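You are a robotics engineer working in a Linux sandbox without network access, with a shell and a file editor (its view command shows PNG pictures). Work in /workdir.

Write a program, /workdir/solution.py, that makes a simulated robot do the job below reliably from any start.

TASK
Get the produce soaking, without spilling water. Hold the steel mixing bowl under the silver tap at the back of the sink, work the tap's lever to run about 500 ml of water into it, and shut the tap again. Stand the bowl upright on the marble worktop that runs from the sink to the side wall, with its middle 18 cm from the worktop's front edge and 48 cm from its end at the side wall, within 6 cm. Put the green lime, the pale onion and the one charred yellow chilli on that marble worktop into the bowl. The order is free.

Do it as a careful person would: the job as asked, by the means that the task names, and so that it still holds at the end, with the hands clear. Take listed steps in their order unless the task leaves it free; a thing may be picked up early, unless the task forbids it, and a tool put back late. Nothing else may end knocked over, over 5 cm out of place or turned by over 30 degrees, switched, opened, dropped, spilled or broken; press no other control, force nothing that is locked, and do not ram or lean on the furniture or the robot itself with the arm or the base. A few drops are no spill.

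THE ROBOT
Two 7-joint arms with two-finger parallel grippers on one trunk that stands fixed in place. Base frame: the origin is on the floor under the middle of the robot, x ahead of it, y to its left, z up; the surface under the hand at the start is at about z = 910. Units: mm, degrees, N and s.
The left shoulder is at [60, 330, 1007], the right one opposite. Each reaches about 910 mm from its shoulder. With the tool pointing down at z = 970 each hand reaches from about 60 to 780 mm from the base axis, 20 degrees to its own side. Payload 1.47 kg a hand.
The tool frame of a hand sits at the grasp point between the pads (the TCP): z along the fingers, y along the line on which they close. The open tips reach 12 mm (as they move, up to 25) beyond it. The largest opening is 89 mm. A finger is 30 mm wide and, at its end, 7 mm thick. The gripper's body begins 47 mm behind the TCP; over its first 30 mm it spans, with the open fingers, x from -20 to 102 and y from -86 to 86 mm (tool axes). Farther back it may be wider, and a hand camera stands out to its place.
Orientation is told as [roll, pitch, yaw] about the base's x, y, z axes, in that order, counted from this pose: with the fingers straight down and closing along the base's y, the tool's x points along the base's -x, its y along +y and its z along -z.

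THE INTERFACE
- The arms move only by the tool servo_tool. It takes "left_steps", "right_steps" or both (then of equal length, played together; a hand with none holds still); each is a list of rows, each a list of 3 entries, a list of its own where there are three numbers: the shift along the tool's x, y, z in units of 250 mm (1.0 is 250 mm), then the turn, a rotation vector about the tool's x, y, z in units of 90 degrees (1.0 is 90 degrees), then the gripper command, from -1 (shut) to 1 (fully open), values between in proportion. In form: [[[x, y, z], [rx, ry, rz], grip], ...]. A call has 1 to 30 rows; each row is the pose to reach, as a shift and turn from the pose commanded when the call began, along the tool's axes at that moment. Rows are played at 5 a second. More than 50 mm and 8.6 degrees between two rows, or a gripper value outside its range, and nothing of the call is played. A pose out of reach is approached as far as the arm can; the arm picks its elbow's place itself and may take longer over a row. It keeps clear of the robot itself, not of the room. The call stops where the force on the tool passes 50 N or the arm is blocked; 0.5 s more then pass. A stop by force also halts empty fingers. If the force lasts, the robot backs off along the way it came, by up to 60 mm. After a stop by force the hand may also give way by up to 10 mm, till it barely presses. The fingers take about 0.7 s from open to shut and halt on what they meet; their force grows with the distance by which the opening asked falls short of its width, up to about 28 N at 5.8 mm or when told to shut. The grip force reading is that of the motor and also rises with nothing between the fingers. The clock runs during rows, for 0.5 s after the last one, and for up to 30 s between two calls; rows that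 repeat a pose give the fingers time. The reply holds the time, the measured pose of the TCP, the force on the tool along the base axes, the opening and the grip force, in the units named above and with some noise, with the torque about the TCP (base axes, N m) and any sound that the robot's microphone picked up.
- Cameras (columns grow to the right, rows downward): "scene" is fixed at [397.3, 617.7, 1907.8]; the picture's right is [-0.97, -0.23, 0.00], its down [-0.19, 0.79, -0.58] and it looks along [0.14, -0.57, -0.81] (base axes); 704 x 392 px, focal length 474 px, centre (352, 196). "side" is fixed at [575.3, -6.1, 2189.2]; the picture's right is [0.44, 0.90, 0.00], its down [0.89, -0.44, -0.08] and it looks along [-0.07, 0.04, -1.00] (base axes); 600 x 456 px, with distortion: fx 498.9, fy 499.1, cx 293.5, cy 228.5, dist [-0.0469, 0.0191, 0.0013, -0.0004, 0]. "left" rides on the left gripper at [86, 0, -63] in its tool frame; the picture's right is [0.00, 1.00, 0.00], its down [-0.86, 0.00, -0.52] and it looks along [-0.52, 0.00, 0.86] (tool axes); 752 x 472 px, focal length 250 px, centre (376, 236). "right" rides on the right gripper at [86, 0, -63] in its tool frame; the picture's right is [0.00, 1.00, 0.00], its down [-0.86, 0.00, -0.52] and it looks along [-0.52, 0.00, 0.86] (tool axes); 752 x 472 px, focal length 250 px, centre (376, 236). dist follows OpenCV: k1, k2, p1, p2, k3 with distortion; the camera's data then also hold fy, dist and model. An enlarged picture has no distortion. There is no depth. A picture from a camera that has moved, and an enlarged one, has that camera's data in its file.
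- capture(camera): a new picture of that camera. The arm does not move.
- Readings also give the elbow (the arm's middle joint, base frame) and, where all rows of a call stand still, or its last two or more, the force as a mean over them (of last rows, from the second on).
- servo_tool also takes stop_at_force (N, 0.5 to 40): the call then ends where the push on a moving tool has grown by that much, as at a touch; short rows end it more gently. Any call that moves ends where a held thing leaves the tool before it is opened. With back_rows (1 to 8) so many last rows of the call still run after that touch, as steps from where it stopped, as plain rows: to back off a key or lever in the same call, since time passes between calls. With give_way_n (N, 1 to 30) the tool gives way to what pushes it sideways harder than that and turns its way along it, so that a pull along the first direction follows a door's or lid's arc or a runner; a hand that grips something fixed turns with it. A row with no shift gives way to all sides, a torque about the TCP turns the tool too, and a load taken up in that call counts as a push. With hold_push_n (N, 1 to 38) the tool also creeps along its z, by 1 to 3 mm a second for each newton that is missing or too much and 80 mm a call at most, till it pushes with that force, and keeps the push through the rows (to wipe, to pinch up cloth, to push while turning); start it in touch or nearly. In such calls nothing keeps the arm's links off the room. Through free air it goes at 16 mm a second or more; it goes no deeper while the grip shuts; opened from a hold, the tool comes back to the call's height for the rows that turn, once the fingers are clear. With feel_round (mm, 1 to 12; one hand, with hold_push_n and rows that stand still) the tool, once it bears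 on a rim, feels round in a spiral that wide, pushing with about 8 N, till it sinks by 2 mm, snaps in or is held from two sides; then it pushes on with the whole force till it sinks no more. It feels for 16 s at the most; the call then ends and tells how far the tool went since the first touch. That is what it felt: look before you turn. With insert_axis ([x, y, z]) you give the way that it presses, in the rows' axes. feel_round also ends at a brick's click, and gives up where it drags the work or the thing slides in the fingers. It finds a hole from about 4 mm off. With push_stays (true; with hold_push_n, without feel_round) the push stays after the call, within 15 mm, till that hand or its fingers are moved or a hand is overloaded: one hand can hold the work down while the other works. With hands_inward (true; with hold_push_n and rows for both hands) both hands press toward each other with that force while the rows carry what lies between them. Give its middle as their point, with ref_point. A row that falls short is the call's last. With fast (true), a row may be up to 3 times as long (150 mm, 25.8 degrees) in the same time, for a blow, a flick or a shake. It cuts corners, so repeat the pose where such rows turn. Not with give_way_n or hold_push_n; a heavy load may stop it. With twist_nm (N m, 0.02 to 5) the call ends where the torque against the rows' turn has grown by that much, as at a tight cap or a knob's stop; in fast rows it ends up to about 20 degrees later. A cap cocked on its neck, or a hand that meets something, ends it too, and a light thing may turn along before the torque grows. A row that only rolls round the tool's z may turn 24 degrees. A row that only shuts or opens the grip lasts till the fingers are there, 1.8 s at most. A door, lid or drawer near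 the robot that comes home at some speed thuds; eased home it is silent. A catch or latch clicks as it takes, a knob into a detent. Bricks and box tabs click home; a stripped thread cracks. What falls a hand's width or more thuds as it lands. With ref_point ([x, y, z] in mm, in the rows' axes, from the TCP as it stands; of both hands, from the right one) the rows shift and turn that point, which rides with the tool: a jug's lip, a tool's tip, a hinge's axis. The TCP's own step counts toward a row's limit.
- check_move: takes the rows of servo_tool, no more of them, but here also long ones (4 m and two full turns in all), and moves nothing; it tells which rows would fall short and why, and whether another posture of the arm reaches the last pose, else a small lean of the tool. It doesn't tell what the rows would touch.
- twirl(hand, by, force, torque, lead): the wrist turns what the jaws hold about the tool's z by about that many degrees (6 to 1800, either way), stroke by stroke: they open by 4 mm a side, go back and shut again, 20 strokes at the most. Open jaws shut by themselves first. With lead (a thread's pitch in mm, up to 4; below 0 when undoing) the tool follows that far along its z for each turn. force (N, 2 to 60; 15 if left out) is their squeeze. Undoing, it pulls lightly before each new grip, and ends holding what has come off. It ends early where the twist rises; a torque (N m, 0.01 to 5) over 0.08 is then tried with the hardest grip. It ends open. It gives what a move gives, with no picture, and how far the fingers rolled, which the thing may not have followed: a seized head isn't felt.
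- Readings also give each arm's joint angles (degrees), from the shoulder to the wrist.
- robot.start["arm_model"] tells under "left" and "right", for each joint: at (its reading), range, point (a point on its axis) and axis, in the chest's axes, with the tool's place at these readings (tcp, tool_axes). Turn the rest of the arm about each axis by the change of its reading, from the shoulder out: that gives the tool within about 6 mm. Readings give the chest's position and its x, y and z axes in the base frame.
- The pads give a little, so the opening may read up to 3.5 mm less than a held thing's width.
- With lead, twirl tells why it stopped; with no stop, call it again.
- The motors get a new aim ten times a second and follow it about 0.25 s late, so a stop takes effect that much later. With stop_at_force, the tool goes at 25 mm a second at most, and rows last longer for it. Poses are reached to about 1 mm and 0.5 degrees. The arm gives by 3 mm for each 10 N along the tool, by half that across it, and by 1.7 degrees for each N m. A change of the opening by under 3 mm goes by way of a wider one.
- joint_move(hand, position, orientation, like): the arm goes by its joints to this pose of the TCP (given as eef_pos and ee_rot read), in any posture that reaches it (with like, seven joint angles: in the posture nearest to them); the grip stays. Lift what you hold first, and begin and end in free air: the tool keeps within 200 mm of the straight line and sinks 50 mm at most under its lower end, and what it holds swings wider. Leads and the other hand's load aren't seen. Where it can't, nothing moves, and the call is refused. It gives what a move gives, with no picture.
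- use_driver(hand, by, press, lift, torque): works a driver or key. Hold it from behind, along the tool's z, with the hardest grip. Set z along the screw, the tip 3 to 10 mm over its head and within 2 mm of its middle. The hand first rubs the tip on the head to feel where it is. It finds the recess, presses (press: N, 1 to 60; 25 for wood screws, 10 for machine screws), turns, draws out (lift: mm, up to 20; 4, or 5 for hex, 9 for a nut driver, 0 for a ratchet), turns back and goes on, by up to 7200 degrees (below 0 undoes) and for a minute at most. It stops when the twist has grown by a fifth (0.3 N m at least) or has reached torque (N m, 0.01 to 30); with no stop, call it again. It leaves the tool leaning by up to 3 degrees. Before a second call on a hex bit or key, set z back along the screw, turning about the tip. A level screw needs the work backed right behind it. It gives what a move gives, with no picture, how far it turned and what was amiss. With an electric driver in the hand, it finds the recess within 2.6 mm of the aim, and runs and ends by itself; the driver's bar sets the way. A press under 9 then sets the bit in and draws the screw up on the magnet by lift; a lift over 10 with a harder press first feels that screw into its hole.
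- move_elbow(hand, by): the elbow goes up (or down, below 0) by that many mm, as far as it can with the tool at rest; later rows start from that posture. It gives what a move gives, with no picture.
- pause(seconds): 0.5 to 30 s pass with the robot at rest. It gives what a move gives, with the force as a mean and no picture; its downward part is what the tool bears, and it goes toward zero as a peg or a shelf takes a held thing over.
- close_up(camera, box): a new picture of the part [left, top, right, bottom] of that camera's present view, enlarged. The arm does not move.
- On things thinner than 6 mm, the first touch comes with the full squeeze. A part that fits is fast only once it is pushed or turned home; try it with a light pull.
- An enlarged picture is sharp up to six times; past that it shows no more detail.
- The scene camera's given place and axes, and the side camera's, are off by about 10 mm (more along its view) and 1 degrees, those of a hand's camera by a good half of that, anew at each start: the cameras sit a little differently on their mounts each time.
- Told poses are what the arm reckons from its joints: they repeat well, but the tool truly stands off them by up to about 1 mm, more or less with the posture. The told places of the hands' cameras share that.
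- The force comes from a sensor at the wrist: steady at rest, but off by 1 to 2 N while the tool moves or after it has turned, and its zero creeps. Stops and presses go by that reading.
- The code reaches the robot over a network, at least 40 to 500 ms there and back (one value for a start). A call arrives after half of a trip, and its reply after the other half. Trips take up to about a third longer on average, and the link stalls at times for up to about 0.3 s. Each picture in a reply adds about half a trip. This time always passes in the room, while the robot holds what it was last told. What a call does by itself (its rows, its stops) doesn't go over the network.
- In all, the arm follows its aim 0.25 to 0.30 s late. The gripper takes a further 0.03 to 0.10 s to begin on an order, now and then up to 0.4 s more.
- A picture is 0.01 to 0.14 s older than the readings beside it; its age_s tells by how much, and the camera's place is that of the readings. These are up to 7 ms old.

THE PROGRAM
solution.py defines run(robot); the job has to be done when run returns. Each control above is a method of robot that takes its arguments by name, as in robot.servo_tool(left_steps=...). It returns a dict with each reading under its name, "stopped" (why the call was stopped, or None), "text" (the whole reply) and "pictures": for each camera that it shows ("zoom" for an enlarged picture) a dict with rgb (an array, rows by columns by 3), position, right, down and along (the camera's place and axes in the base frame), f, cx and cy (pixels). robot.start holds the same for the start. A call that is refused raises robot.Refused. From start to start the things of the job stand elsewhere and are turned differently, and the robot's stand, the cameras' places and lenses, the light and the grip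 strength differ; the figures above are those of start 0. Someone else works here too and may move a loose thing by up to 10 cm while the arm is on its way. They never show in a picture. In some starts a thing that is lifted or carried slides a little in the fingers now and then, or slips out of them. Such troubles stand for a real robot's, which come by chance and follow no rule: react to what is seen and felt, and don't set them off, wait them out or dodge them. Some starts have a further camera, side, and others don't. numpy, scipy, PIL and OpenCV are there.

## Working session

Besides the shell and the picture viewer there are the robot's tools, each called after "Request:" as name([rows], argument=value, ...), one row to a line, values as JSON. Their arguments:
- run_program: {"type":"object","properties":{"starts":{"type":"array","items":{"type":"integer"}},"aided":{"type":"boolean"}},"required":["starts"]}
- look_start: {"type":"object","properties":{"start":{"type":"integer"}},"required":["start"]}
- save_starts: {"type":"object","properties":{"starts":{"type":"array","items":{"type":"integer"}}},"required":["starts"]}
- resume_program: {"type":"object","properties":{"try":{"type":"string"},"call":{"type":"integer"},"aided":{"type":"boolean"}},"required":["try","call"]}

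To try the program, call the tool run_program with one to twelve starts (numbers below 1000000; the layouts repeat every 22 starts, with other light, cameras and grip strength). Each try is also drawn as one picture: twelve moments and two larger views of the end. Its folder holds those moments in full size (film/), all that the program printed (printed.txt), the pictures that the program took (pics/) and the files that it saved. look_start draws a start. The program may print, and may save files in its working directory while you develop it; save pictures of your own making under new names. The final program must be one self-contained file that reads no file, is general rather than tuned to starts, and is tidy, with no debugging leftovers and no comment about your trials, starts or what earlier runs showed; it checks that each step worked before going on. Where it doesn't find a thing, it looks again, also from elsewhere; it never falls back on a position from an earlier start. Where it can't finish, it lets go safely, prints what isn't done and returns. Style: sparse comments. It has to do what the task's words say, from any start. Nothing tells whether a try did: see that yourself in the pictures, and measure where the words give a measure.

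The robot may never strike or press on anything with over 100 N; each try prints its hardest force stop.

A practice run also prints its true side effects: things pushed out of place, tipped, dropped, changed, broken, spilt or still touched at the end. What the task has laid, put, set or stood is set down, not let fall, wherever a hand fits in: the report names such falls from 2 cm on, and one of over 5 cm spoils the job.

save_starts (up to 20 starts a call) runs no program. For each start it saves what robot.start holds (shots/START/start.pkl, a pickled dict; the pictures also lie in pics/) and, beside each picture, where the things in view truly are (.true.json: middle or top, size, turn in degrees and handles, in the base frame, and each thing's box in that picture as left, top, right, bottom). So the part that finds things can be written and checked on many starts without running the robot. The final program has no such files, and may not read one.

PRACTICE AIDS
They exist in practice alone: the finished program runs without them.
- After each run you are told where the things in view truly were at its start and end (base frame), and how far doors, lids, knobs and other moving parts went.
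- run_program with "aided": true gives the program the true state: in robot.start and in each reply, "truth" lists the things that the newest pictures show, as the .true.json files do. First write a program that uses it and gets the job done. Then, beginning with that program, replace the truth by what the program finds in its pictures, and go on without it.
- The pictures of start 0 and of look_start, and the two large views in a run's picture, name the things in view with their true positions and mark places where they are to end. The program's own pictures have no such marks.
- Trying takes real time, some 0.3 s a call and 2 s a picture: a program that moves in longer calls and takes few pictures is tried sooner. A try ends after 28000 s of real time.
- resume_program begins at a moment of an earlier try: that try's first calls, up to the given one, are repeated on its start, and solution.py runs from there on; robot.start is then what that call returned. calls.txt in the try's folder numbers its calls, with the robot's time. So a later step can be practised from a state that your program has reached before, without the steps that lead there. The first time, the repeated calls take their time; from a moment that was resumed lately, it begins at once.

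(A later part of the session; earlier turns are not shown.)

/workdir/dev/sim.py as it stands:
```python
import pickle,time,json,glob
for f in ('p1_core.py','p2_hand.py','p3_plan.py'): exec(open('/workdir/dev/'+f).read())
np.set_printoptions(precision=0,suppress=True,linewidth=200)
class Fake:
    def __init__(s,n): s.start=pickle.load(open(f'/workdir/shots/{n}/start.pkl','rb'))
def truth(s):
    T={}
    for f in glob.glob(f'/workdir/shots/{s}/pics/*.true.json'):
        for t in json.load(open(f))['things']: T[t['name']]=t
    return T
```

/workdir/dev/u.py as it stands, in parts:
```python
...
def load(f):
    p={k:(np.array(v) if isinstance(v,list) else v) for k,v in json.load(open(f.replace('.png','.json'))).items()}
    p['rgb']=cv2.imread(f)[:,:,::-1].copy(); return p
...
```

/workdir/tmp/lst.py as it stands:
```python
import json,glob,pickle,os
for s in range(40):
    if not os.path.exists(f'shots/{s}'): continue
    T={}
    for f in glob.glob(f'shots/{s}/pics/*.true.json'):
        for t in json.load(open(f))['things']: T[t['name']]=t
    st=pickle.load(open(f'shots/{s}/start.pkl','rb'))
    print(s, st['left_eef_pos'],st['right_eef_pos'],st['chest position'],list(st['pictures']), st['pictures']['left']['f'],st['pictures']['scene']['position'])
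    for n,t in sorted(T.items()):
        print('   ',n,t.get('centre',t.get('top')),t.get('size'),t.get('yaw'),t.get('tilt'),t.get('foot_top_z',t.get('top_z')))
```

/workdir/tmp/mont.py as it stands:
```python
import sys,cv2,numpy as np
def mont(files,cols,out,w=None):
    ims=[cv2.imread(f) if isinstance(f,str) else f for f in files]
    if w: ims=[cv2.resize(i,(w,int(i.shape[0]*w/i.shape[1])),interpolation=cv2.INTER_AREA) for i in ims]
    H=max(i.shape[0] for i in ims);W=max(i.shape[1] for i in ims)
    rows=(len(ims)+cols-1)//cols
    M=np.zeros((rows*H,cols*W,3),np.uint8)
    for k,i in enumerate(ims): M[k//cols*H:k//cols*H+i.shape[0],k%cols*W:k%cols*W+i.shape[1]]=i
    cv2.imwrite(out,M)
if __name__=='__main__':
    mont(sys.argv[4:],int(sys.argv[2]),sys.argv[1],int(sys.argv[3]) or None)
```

View /workdir/start0/pics/000_scene.png

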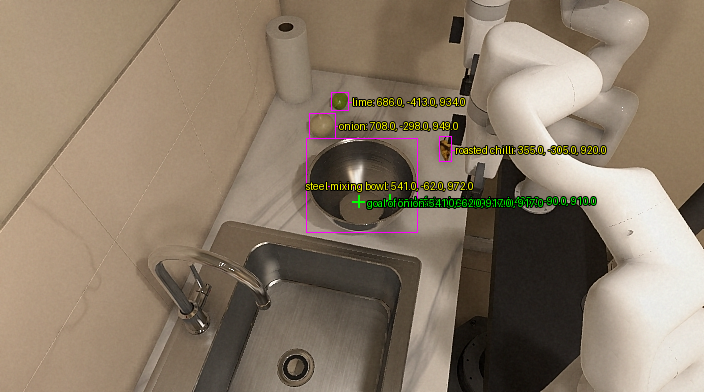

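```bash
cd /workdir && cat dev/lib.py dev/t8.py; python3 tmp/lst.py | head -60; ls shots/0/pics; python3 tmp/mont.py tmp/m.png 3 600 shots/{0,1,2,3,4,5}/pics/*right.png shots/{0,1,2,3,4,5}/pics/*left.png
```

```text
import numpy as np, pickle
from scipy.spatial.transform import Rotation as Rot
DOWN=np.diag([-1.,1.,-1.])
np.set_printoptions(precision=2,suppress=True,linewidth=200)
def unit(v):
    v=np.asarray(v,float); return v/np.linalg.norm(v)
def rpy2R(r): return Rot.from_euler('xyz',r,degrees=True).as_matrix()@DOWN
def R2rpy(R): return Rot.from_matrix(R@DOWN).as_euler('xyz',degrees=True)
def rot(axis,deg): return Rot.from_rotvec(unit(axis)*np.radians(deg)).as_matrix()
def frame(z,x):
    z=unit(z); x=unit(np.asarray(x,float)-z*(z@np.asarray(x,float))); return np.column_stack([x,np.cross(z,x),z])
def aim(yaw,pitch,roll=0):
    """tool z: heading yaw, pitch below horizontal; roll 0 = camera above/ahead"""
    z=rot([0,0,1],yaw)@rot([0,1,0],pitch)@[1,0,0]
    x=rot([0,0,1],yaw)@rot([0,1,0],pitch)@[0,0,1]
    return frame(z,x)@rot([0,0,1],roll)
def proj(p,P):
    d=np.array(P,float)-p['position']; z=d@p['along']
    return np.stack([p['cx']+p['f']*(d@p['right'])/z, p['cy']+p['f']*(d@p['down'])/z],-1)
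def ray(p,uv):
    uv=np.asarray(uv,float)
    return np.asarray(p['along'])+((uv[...,0:1]-p['cx'])*np.asarray(p['right'])+(uv[...,1:2]-p['cy'])*np.asarray(p['down']))/p['f']
class Kin:
    def __init__(s,m,chest=(0,0,1007)):
        s.at=np.array(m['at']); s.rng=np.array(m['range']); s.pt=np.array(m['point'])+chest
        s.ax=np.array([unit(a) for a in m['axis']]); s.tcp=np.array(m['tcp'])+chest; s.R=np.array(m['tool_axes']).T
        s.K=[np.array([[0,-a[2],a[1]],[a[2],0,-a[0]],[-a[1],a[0],0]]) for a in s.ax]
        s.K2=[k@k for k in s.K]
    def fk(s,q):
        R=np.eye(3); t=np.zeros(3); P=[];A=[]
        for i,d in enumerate(np.radians(np.asarray(q)-s.at)):
            P.append(R@s.pt[i]+t); A.append(R@s.ax[i])
            r=np.eye(3)+np.sin(d)*s.K[i]+(1-np.cos(d))*s.K2[i]
            t=t+R@(s.pt[i]-r@s.pt[i]); R=R@r
        return R@s.tcp+t,R@s.R,np.array(P),np.array(A)
    def ik(s,p,R,q0,it=60,margin=2):
        q=np.array(q0,float)
        for _ in range(it):
            t,r,P,A=s.fk(q)
            e=np.r_[(p-t)/300,Rot.from_matrix(R@r.T).as_rotvec()]
            if np.linalg.norm(e)<5e-4: break
            J=np.vstack([np.cross(A,t-P).T/300,A.T])
            dq=np.degrees(J.T@np.linalg.solve(J@J.T+1e-3*np.eye(6),e))
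            dq*=min(1,20/np.abs(dq).max())
            q=np.clip(q+dq,s.rng[:,0]+margin,s.rng[:,1]-margin)
        return q,np.linalg.norm(e[:3])*300,np.degrees(np.linalg.norm(e[3:]))
class Arm:
    def __init__(s,robot,name):
        s.robot=robot; s.name=name; s.last=robot.start; s.sync(robot.start)
        s.grip=1. if robot.start[name+'_opening']>80 else (-1. if robot.start[name+'_finger_force']>5 else robot.start[name+'_opening']/44.4-1)
    def sync(s,r):
        s.p=np.array(r[s.name+'_eef_pos']); s.R=rpy2R(r[s.name+'_ee_rot'])
    def show(s,r,tag=''):
        n=s.name
        print(tag,n[0],'t',r['time'],'p',r[n+'_eef_pos'],'r',r[n+'_ee_rot'],'F',r.get(n+'_mean force',r[n+'_contact_force']),'T',r[n+'_wrist_torque'],'o',r[n+'_opening'],r[n+'_finger_force'],'q',r[n+'_joint angles'],r['stopped'] or '',
          [l for l in r['text'].split('\n') if not l.startswith(('left_','right_','chest','time')) and 'joints allow' not in l])
    def path(s,poses,grip=None,**kw):
        if grip is not None: s.grip=grip
        for i in range(0,len(poses),30):
            ch=poses[i:i+30]
            rows=[[list(s.R.T@(p-s.p)/250),list(Rot.from_matrix(s.R.T@R).as_rotvec(degrees=True)/90),float(s.grip)] for p,R in ch]
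            r=s.robot.servo_tool(**{s.name+'_steps':rows},**kw); s.last=r
            if r['stopped'] or 'out of reach' in r['text']:
                s.sync(r); break
            s.p,s.R=ch[-1]
        s.show(r)
        return r
    def move(s,p=None,R=None,grip=None,v=30,w=7,hold=0,**kw):
        p=s.p if p is None else np.array(p,float); R=s.R if R is None else R
        rv=Rot.from_matrix(s.R.T@R).as_rotvec()
        n=int(max(1,np.ceil(np.linalg.norm(p-s.p)/v),np.ceil(np.degrees(np.linalg.norm(rv))/w)))
        poses=[(s.p+(p-s.p)*k/n,s.R@Rot.from_rotvec(rv*k/n).as_matrix()) for k in range(1,n+1)]
        return s.path(poses+poses[-1:]*hold,grip,**kw)
    def jmove(s,p,R,like=None):
        kw={} if like is None else {'like':[float(a) for a in like]}
        r=s.robot.joint_move(hand=s.name,position=[float(a) for a in p],orientation=[float(a) for a in R2rpy(R)],**kw)
        s.last=r; s.sync(r); s.show(r,'J'); return r
    def pic(s):
        r=s.robot.capture(camera=s.name); s.truth=r.get('truth'); return r['pictures'][s.name]
def zoom(robot,cam,pic,P,r):
    u,v=proj(pic,P); h,w=pic['rgb'].shape[:2]
    return robot.close_up(camera=cam,box=[int(max(0,u-r)),int(max(0,v-r)),int(min(w,u+r)),int(min(h,v+r))])
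def G(mm): return mm/44.4-1
exec(open('sim.py').read())
for n in (0,1,7,8,9,12,13,15,20,21):
    r=Fake(n);T=truth(n);rd=dict(r.start);L=Hand(r,'left',rd);R=Hand(r,'right',rd);rng=np.random.default_rng(0)
    room=Room(np.array(T['sink unit worktop']['top'][:2])-[315,300]); room.bowl=np.array(T['steel mixing bowl']['centre'][:2])
    t=time.time()
    b,room.bowl=room.bowl,None
    q,qs=plan_lever(Planner(L,room,None),room.corner+LEVER_HUB,rng); room.bowl=b
    print(n,room.corner,qs[1],L.kin.pose(qs)[1][1][:,2]*100)
    park=L.kin.balls(np.array([[-25,-45,0,125,0,65,0.]]),hand_balls(40))[0]
    plan_fill(Planner(R,room,park),L.kin.balls(qs,hand_balls(20)).reshape(-1,4),rng); print(time.time()-t)
0 [313.1, 67.0, 1269.7] [340.6, -193.7, 1269.8] [0.1, 0.1, 1007.0] ['scene', 'right', 'left', 'side'] 249.6 [ 397.3  617.7 1907.8]
    lime [686.0, -413.0, 934.0] None None None 957.0
    onion [708.0, -298.0, 949.0] [74.0, 74.0, 78.0] 102.0 0 [910.0, 988.0]
    roasted chilli [355.0, -305.0, 920.0] [88.0, 33.0, 21.0] 103.0 6 [907.0, 933.0]
    sink unit worktop [585.0, -270.0, 910.0] [577.0, 596.0] -90.0 None None
    steel mixing bowl [541.0, -62.0, 972.0] [260.0, 256.0, 125.0] 8.0 0 [910.0, 1035.0]
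1 [460.1, 46.3, 1259.8] [254.8, -194.9, 1299.2] [-0.0, 0.0, 1007.0] ['scene', 'right', 'left', 'side'] 249.6 [ 411.1 1068.6 1905. ]
    lime [699.0, -491.0, 934.0] None None None 957.0
    onion [886.0, -274.0, 949.0] [74.0, 74.0, 78.0] 88.0 0 [910.0, 988.0]
    roasted chilli [534.0, -562.0, 920.0] [88.0, 33.0, 21.0] 76.0 6 [907.0, 933.0]
    sink unit worktop [685.0, -320.0, 910.0] [577.0, 596.0] -90.0 None None
    steel mixing bowl [573.0, -246.0, 972.0] [260.0, 256.0, 125.0] -92.0 0 [910.0, 1035.0]
2 [374.4, 115.4, 1226.0] [327.6, -214.2, 1274.3] [0.0, -0.0, 1007.0] ['scene', 'right', 'left', 'side'] 249.6 [ 610.9  615.6 1871.8]
    lime [821.0, -212.0, 934.0] None None None 957.0
    onion [793.0, -332.0, 949.0] [74.0, 74.0, 78.0] 94.0 0 [910.0, 988.0]
    roasted chilli [461.0, -337.0, 920.0] [88.0, 33.0, 21.0] -17.0 6 [907.0, 933.0]
    sink unit worktop [685.0, -320.0, 910.0] [577.0, 596.0] -90.0 None None
    steel mixing bowl [592.0, -130.0, 972.0] [260.0, 256.0, 125.0] -90.0 0 [910.0, 1035.0]
3 [307.8, 90.7, 1290.0] [267.6, -176.6, 1327.4] [0.0, 0.0, 1006.9] ['scene', 'right', 'left', 'side'] 249.6 [ 419.7 1007.7 2011.1]
    lime [785.0, -230.0, 934.0] None None None 957.0
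    onion [589.0, -437.0, 949.0] [74.0, 74.0, 78.0] -118.0 0 [910.0, 988.0]
    roasted chilli [458.0, -486.0, 920.0] [88.0, 33.0, 21.0] -62.0 6 [907.0, 933.0]
    sink unit worktop [635.0, -270.0, 910.0] [577.0, 596.0] -90.0 None None
    steel mixing bowl [541.0, -80.0, 972.0] [260.0, 256.0, 125.0] -90.0 0 [910.0, 1035.0]
4 [376.6, 105.5, 1226.4] [353.1, -169.7, 1265.1] [0.2, -0.0, 1007.2] ['scene', 'right', 'left', 'side'] 249.6 [ 596.6  703.6 1850.6]
    lime [746.0, -192.0, 934.0] None None None 957.0
    onion [717.0, -373.0, 949.0] [74.0, 74.0, 78.0] -144.0 0 [910.0, 988.0]
    roasted chilli [421.0, -403.0, 920.0] [88.0, 33.0, 21.0] 12.0 6 [907.0, 933.0]
    sink unit worktop [635.0, -269.0, 910.0] [577.0, 596.0] -90.0 None None
    steel mixing bowl [473.0, -79.0, 972.0] [260.0, 256.0, 125.0] -4.0 0 [910.0, 1035.0]
5 [380.1, 93.2, 1226.1] [263.8, -182.0, 1292.8] [-0.0, 0.0, 1007.0] ['scene', 'right', 'left', 'side'] 249.6 [ 414.1  588.  1899.8]
    lime [748.0, -337.0, 934.0] None None None 957.0
    onion [839.0, -293.0, 949.0] [74.0, 74.0, 78.0] -15.0 0 [910.0, 988.0]
    roasted chilli [470.0, -509.0, 920.0] [88.0, 33.0, 21.0] -58.0 6 [907.0, 933.0]
    sink unit worktop [635.0, -319.0, 910.0] [577.0, 596.0] -90.0 None None
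    steel mixing bowl [499.0, -125.0, 972.0] [260.0, 256.0, 125.0] -99.0 0 [910.0, 1035.0]
6 [382.4, 86.9, 1225.8] [328.9, -212.0, 1281.0] [-0.1, 0.1, 1006.9] ['scene', 'right', 'left', 'side'] 249.6 [ 184.7 1109.  1810.4]
    lime [431.0, -433.0, 934.0] None None None 957.0
    onion [643.0, -391.0, 949.0] [74.0, 74.0, 78.0] -12.0 0 [910.0, 988.0]
    roasted chilli [542.0, -433.0, 920.0] [88.0, 33.0, 21.0] 45.0 6 [907.0, 933.0]
    sink unit worktop [635.0, -270.0, 910.0] [577.0, 596.0] -90.0 None None
    steel mixing bowl [474.0, -80.0, 972.0] [260.0, 256.0, 125.0] -90.0 0 [910.0, 1035.0]
7 [459.1, 60.2, 1225.9] [228.0, -224.9, 1319.9] [-0.2, -0.2, 1007.0] ['scene', 'right', 'left', 'side'] 249.6 [ 272.5  179.1 2130.3]
    lime [642.0, -534.0, 934.0] None None None 957.0
    onion [847.0, -400.0, 949.0] [74.0, 74.0, 78.0] -64.0 0 [910.0, 988.0]
    roasted chilli [486.0, -532.0, 920.0] [88.0, 33.0, 21.0] 79.0 6 [907.0, 933.0]
    sink unit worktop [635.0, -319.0, 910.0] [577.0, 596.0] -90.0 None None
    steel mixing bowl [531.0, -212.0, 972.0] [260.0, 256.0, 125.0] -9.0 0 [910.0, 1035.0]
    tap spout [797.0, 268.0, 1182.0] None None None None
8 [461.9, 26.6, 1226.2] [252.2, -197.3, 1305.3] [0.0, -0.0, 1007.1] ['scene', 'right', 'left', 'side'] 249.6 [ 671.6 -383.2 2174.6]
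    lime [447.0, -361.0, 934.0] None None None 957.0
    onion [646.0, -461.0, 949.0] [74.0, 74.0, 78.0] 125.0 0 [910.0, 988.0]
    roasted chilli [366.0, -554.0, 920.0] [88.0, 33.0, 21.0] 135.0 6 [907.0, 933.0]
    sink unit worktop [635.0, -320.0, 910.0] [577.0, 596.0] -90.0 None None
    steel mixing bowl [696.0, -155.0, 972.0] [260.0, 256.0, 125.0] -13.0 0 [910.0, 1035.0]
    tap spout [797.0, 268.0, 1182.0] None None None None
9 [311.2, 74.2, 1264.4] [278.6, -158.3, 1320.6] [-0.2, 0.0, 1006.9] ['scene', 'right', 'left', 'side'] 249.6 [ 824.4 -325.2 2142.4]
    lime [486.0, -279.0, 934.0] None None None 957.0
    onion [579.0, -356.0, 949.0] [74.0, 74.0, 78.0] 100.0 0 [910.0, 988.0]
    roasted chilli [692.0, -291.0, 920.0] [88.0, 33.0, 21.0] 111.0 6 [907.0, 933.0]
000_left.json
000_left.png
000_left.true.json
000_right.json
000_right.png
000_right.true.json
000_scene.json
000_scene.png
000_scene.true.json
000_side.json
000_side.png
000_side.true.jsonTraceback (most recent call last):
  File "/workdir/tmp/lst.py", line 10, in <module>
    print('   ',n,t.get('centre',t.get('top')),t.get('size'),t.get('yaw'),t.get('tilt'),t.get('foot_top_z',t.get('top_z')))
    ~~~~~^^^^^^^^^^^^^^^^^^^^^^^^^^^^^^^^^^^^^^^^^^^^^^^^^^^^^^^^^^^^^^^^^^^^^^^^^^^^^^^^^^^^^^^^^^^^^^^^^^^^^^^^^^^^^^^^^^
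BrokenPipeError: [Errno 32] Broken pipe
```

View /workdir/tmp/m.png

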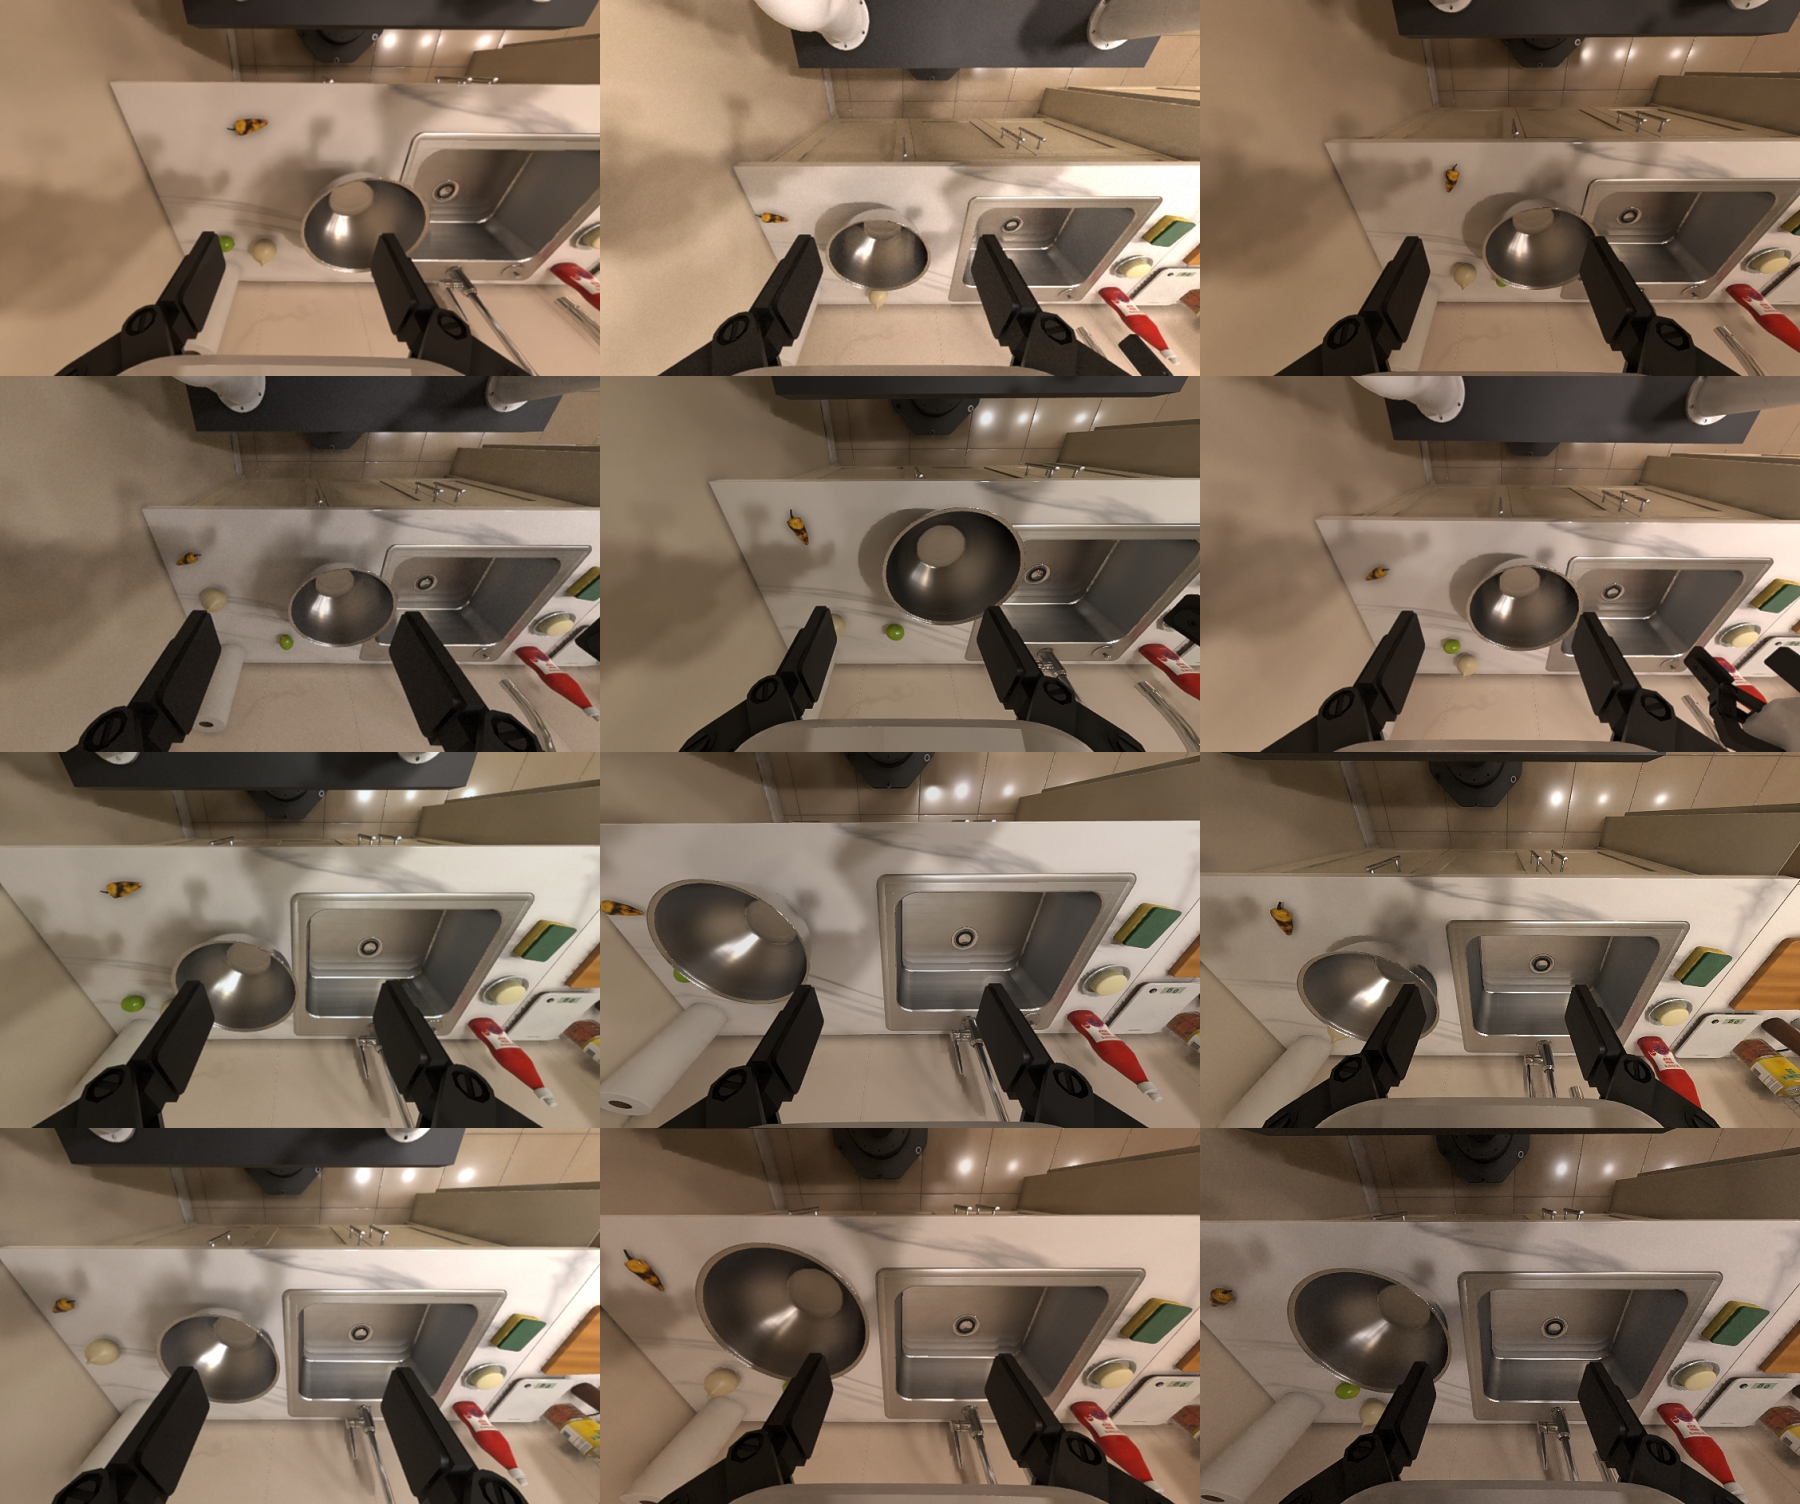

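```bash
cd /workdir && python3 - <<'E'
import json,glob,numpy as np
def truth(s):
    T={}
    for f in glob.glob(f'/workdir/shots/{s}/pics/*.true.json'):
        for t in json.load(open(f))['things']: T[t['name']]=t
    return T
names=set()
for s in range(22):
    T=truth(s); 
    if s+22<40: T={**truth(s+22),**T}
    names|=set(T)
    c=np.array(T['sink unit worktop']['top'][:2])-[315,300]
    print(s,c,*[f"{n[:6]} {(np.array(T[n]['centre'][:2])-c).astype(int)} {T[n].get('yaw')}" for n in ('steel mixing bowl','lime','onion','roasted chilli') if n in T], T.get('tap spout',{}).get('now'))
print(names); print(truth(7)['tap spout'], truth(0)['lime'])
E
ls runs/009_start0 runs/009_start0/pics | head -60; cat runs/009_start0/pics/$(ls runs/009_start0/pics | grep json | head -1)
```

```text
0 [ 270. -570.] steel  [271 508] 8.0 lime [416 157] None onion [438 272] 102.0 roaste [ 85 265] 103.0 0.0
1 [ 370. -620.] steel  [203 374] -92.0 lime [329 129] None onion [516 346] 88.0 roaste [164  58] 76.0 None
2 [ 370. -620.] steel  [222 490] -90.0 lime [451 408] None onion [423 288] 94.0 roaste [ 91 283] -17.0 None
3 [ 320. -570.] steel  [221 490] -90.0 lime [465 340] None onion [269 133] -118.0 roaste [138  84] -62.0 None
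4 [ 320. -569.] steel  [153 490] -4.0 lime [426 377] None onion [397 196] -144.0 roaste [101 166] 12.0 None
5 [ 320. -619.] steel  [179 494] -99.0 lime [428 282] None onion [519 326] -15.0 roaste [150 110] -58.0 0.0
6 [ 320. -570.] steel  [154 490] -90.0 lime [111 137] None onion [323 179] -12.0 roaste [222 137] 45.0 None
7 [ 320. -619.] steel  [211 407] -9.0 lime [322  85] None onion [527 219] -64.0 roaste [166  87] 79.0 0.0
8 [ 320. -620.] steel  [376 465] -13.0 lime [127 259] None onion [326 159] 125.0 roaste [46 66] 135.0 0.0
9 [ 370. -520.] steel  [361 428] -5.0 lime [116 241] None onion [209 164] 100.0 roaste [322 229] 111.0 None
10 [ 320. -569.] steel  [123 456] -71.0 lime [393 184] None onion [335  74] 61.0 roaste [200  59] -61.0 None
11 [ 320. -570.] steel  [211 490] -90.0 lime [248 243] None onion [477 420] 135.0 roaste [ 34 232] 100.0 None
12 [ 320. -520.] steel  [207 492] 170.0 lime [180 132] None onion [523 294] -177.0 roaste [ 42 167] -28.0 None
13 [ 370. -620.] steel  [276 406] -92.0 lime [353 101] None onion [564 342] 49.0 roaste [175 148] -15.0 None
14 [ 320. -570.] steel  [246 476] -93.0 lime [319 135] None onion [304  40] -99.0 roaste [ 89 187] 166.0 None
15 [ 220. -569.] steel  [188 466] 25.0 lime [ 28 180] None onion [432 328] -20.0 roaste [141 182] 59.0 0.0
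16 [ 320. -520.] steel  [168 490] -179.0 lime [110 109] None onion [236 138] -3.0 roaste [135 244] -44.0 None
17 [ 370. -570.] steel  [216 490] -90.0 lime [301 104] None onion [409 296] 155.0 roaste [107 198] 87.0 None
18 [ 320. -619.] steel  [324 494] 0.0 lime [228 230] None onion [384 139] 173.0 roaste [ 54 247] 50.0 None
19 [ 370. -570.] steel  [224 490] -90.0 lime [117 297] None onion [182 201] 51.0 roaste [51 94] -76.0 None
20 [ 370. -570.] steel  [113 514] 180.0 lime [203 230] None onion [459 451] 142.0 roaste [128  93] 30.0 None
21 [ 270. -520.] steel  [199 523] 1.0 lime [211 177] None onion [334 199] -112.0 roaste [ 63 124] 73.0 None
{'steel mixing bowl', 'onion', 'tap spout', 'roasted chilli', 'lime', 'sink unit worktop'}
{'name': 'tap spout', 'centre': [797.0, 268.0, 1182.0], 'handles': [[685.0, 268.0, 1146.0]], 'moves': 'turns', 'axis': [0.0, 0.0, 1.0], 'pivot': [875.0, 268.0, 1002.0], 'now': 0.0, 'shut_open': [0.0, 60.0], 'box': [474, 378, 514, 472]} {'name': 'lime', 'centre': [686.0, -413.0, 934.0], 'corners': [[704.0, -392.0, 936.0], [671.0, -390.0, 929.0], [668.0, -434.0, 931.0], [698.0, -437.0, 930.0]], 'top_z': 957.0, 'box': [151, 305, 182, 327]}
runs/009_start0:
calls.txt
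film
film.png
pics
printed.txt
solution.py

runs/009_start0/pics:
000_left.json
000_left.png
000_right.json
000_right.png
000_scene.json
000_scene.png
000_side.json
000_side.png
001_scene.json
001_scene.png
008_scene.json
008_scene.png
017_scene.json
017_scene.png
020_left.json
020_left.png
023_left.json
023_left.png
028_left.json
028_left.png
032_left.json
032_left.png
037_left.json
037_left.png
042_left.json
042_left.png
046_left.json
046_left.png
051_left.json
051_left.png
056_left.json
056_left.png
060_right.json
060_right.png
062_left.json
062_left.png
064_left.json
064_left.png
066_left.json
066_left.png
070_scene.json
070_scene.png
071_side.json
071_side.png
074_left.json
074_left.png
083_scene.json
083_scene.png
084_right.json
084_right.png
087_scene.json
{"position": [226.4, 68.0, 1332.1], "right": [0.0012, 1.0, 0.0016], "down": [0.8568, -0.0018, 0.5157], "along": [0.5157, 0.0008, -0.8568], "f": 249.6, "cx": 376.0, "cy": 236.0, "age_s": 0.044}
```

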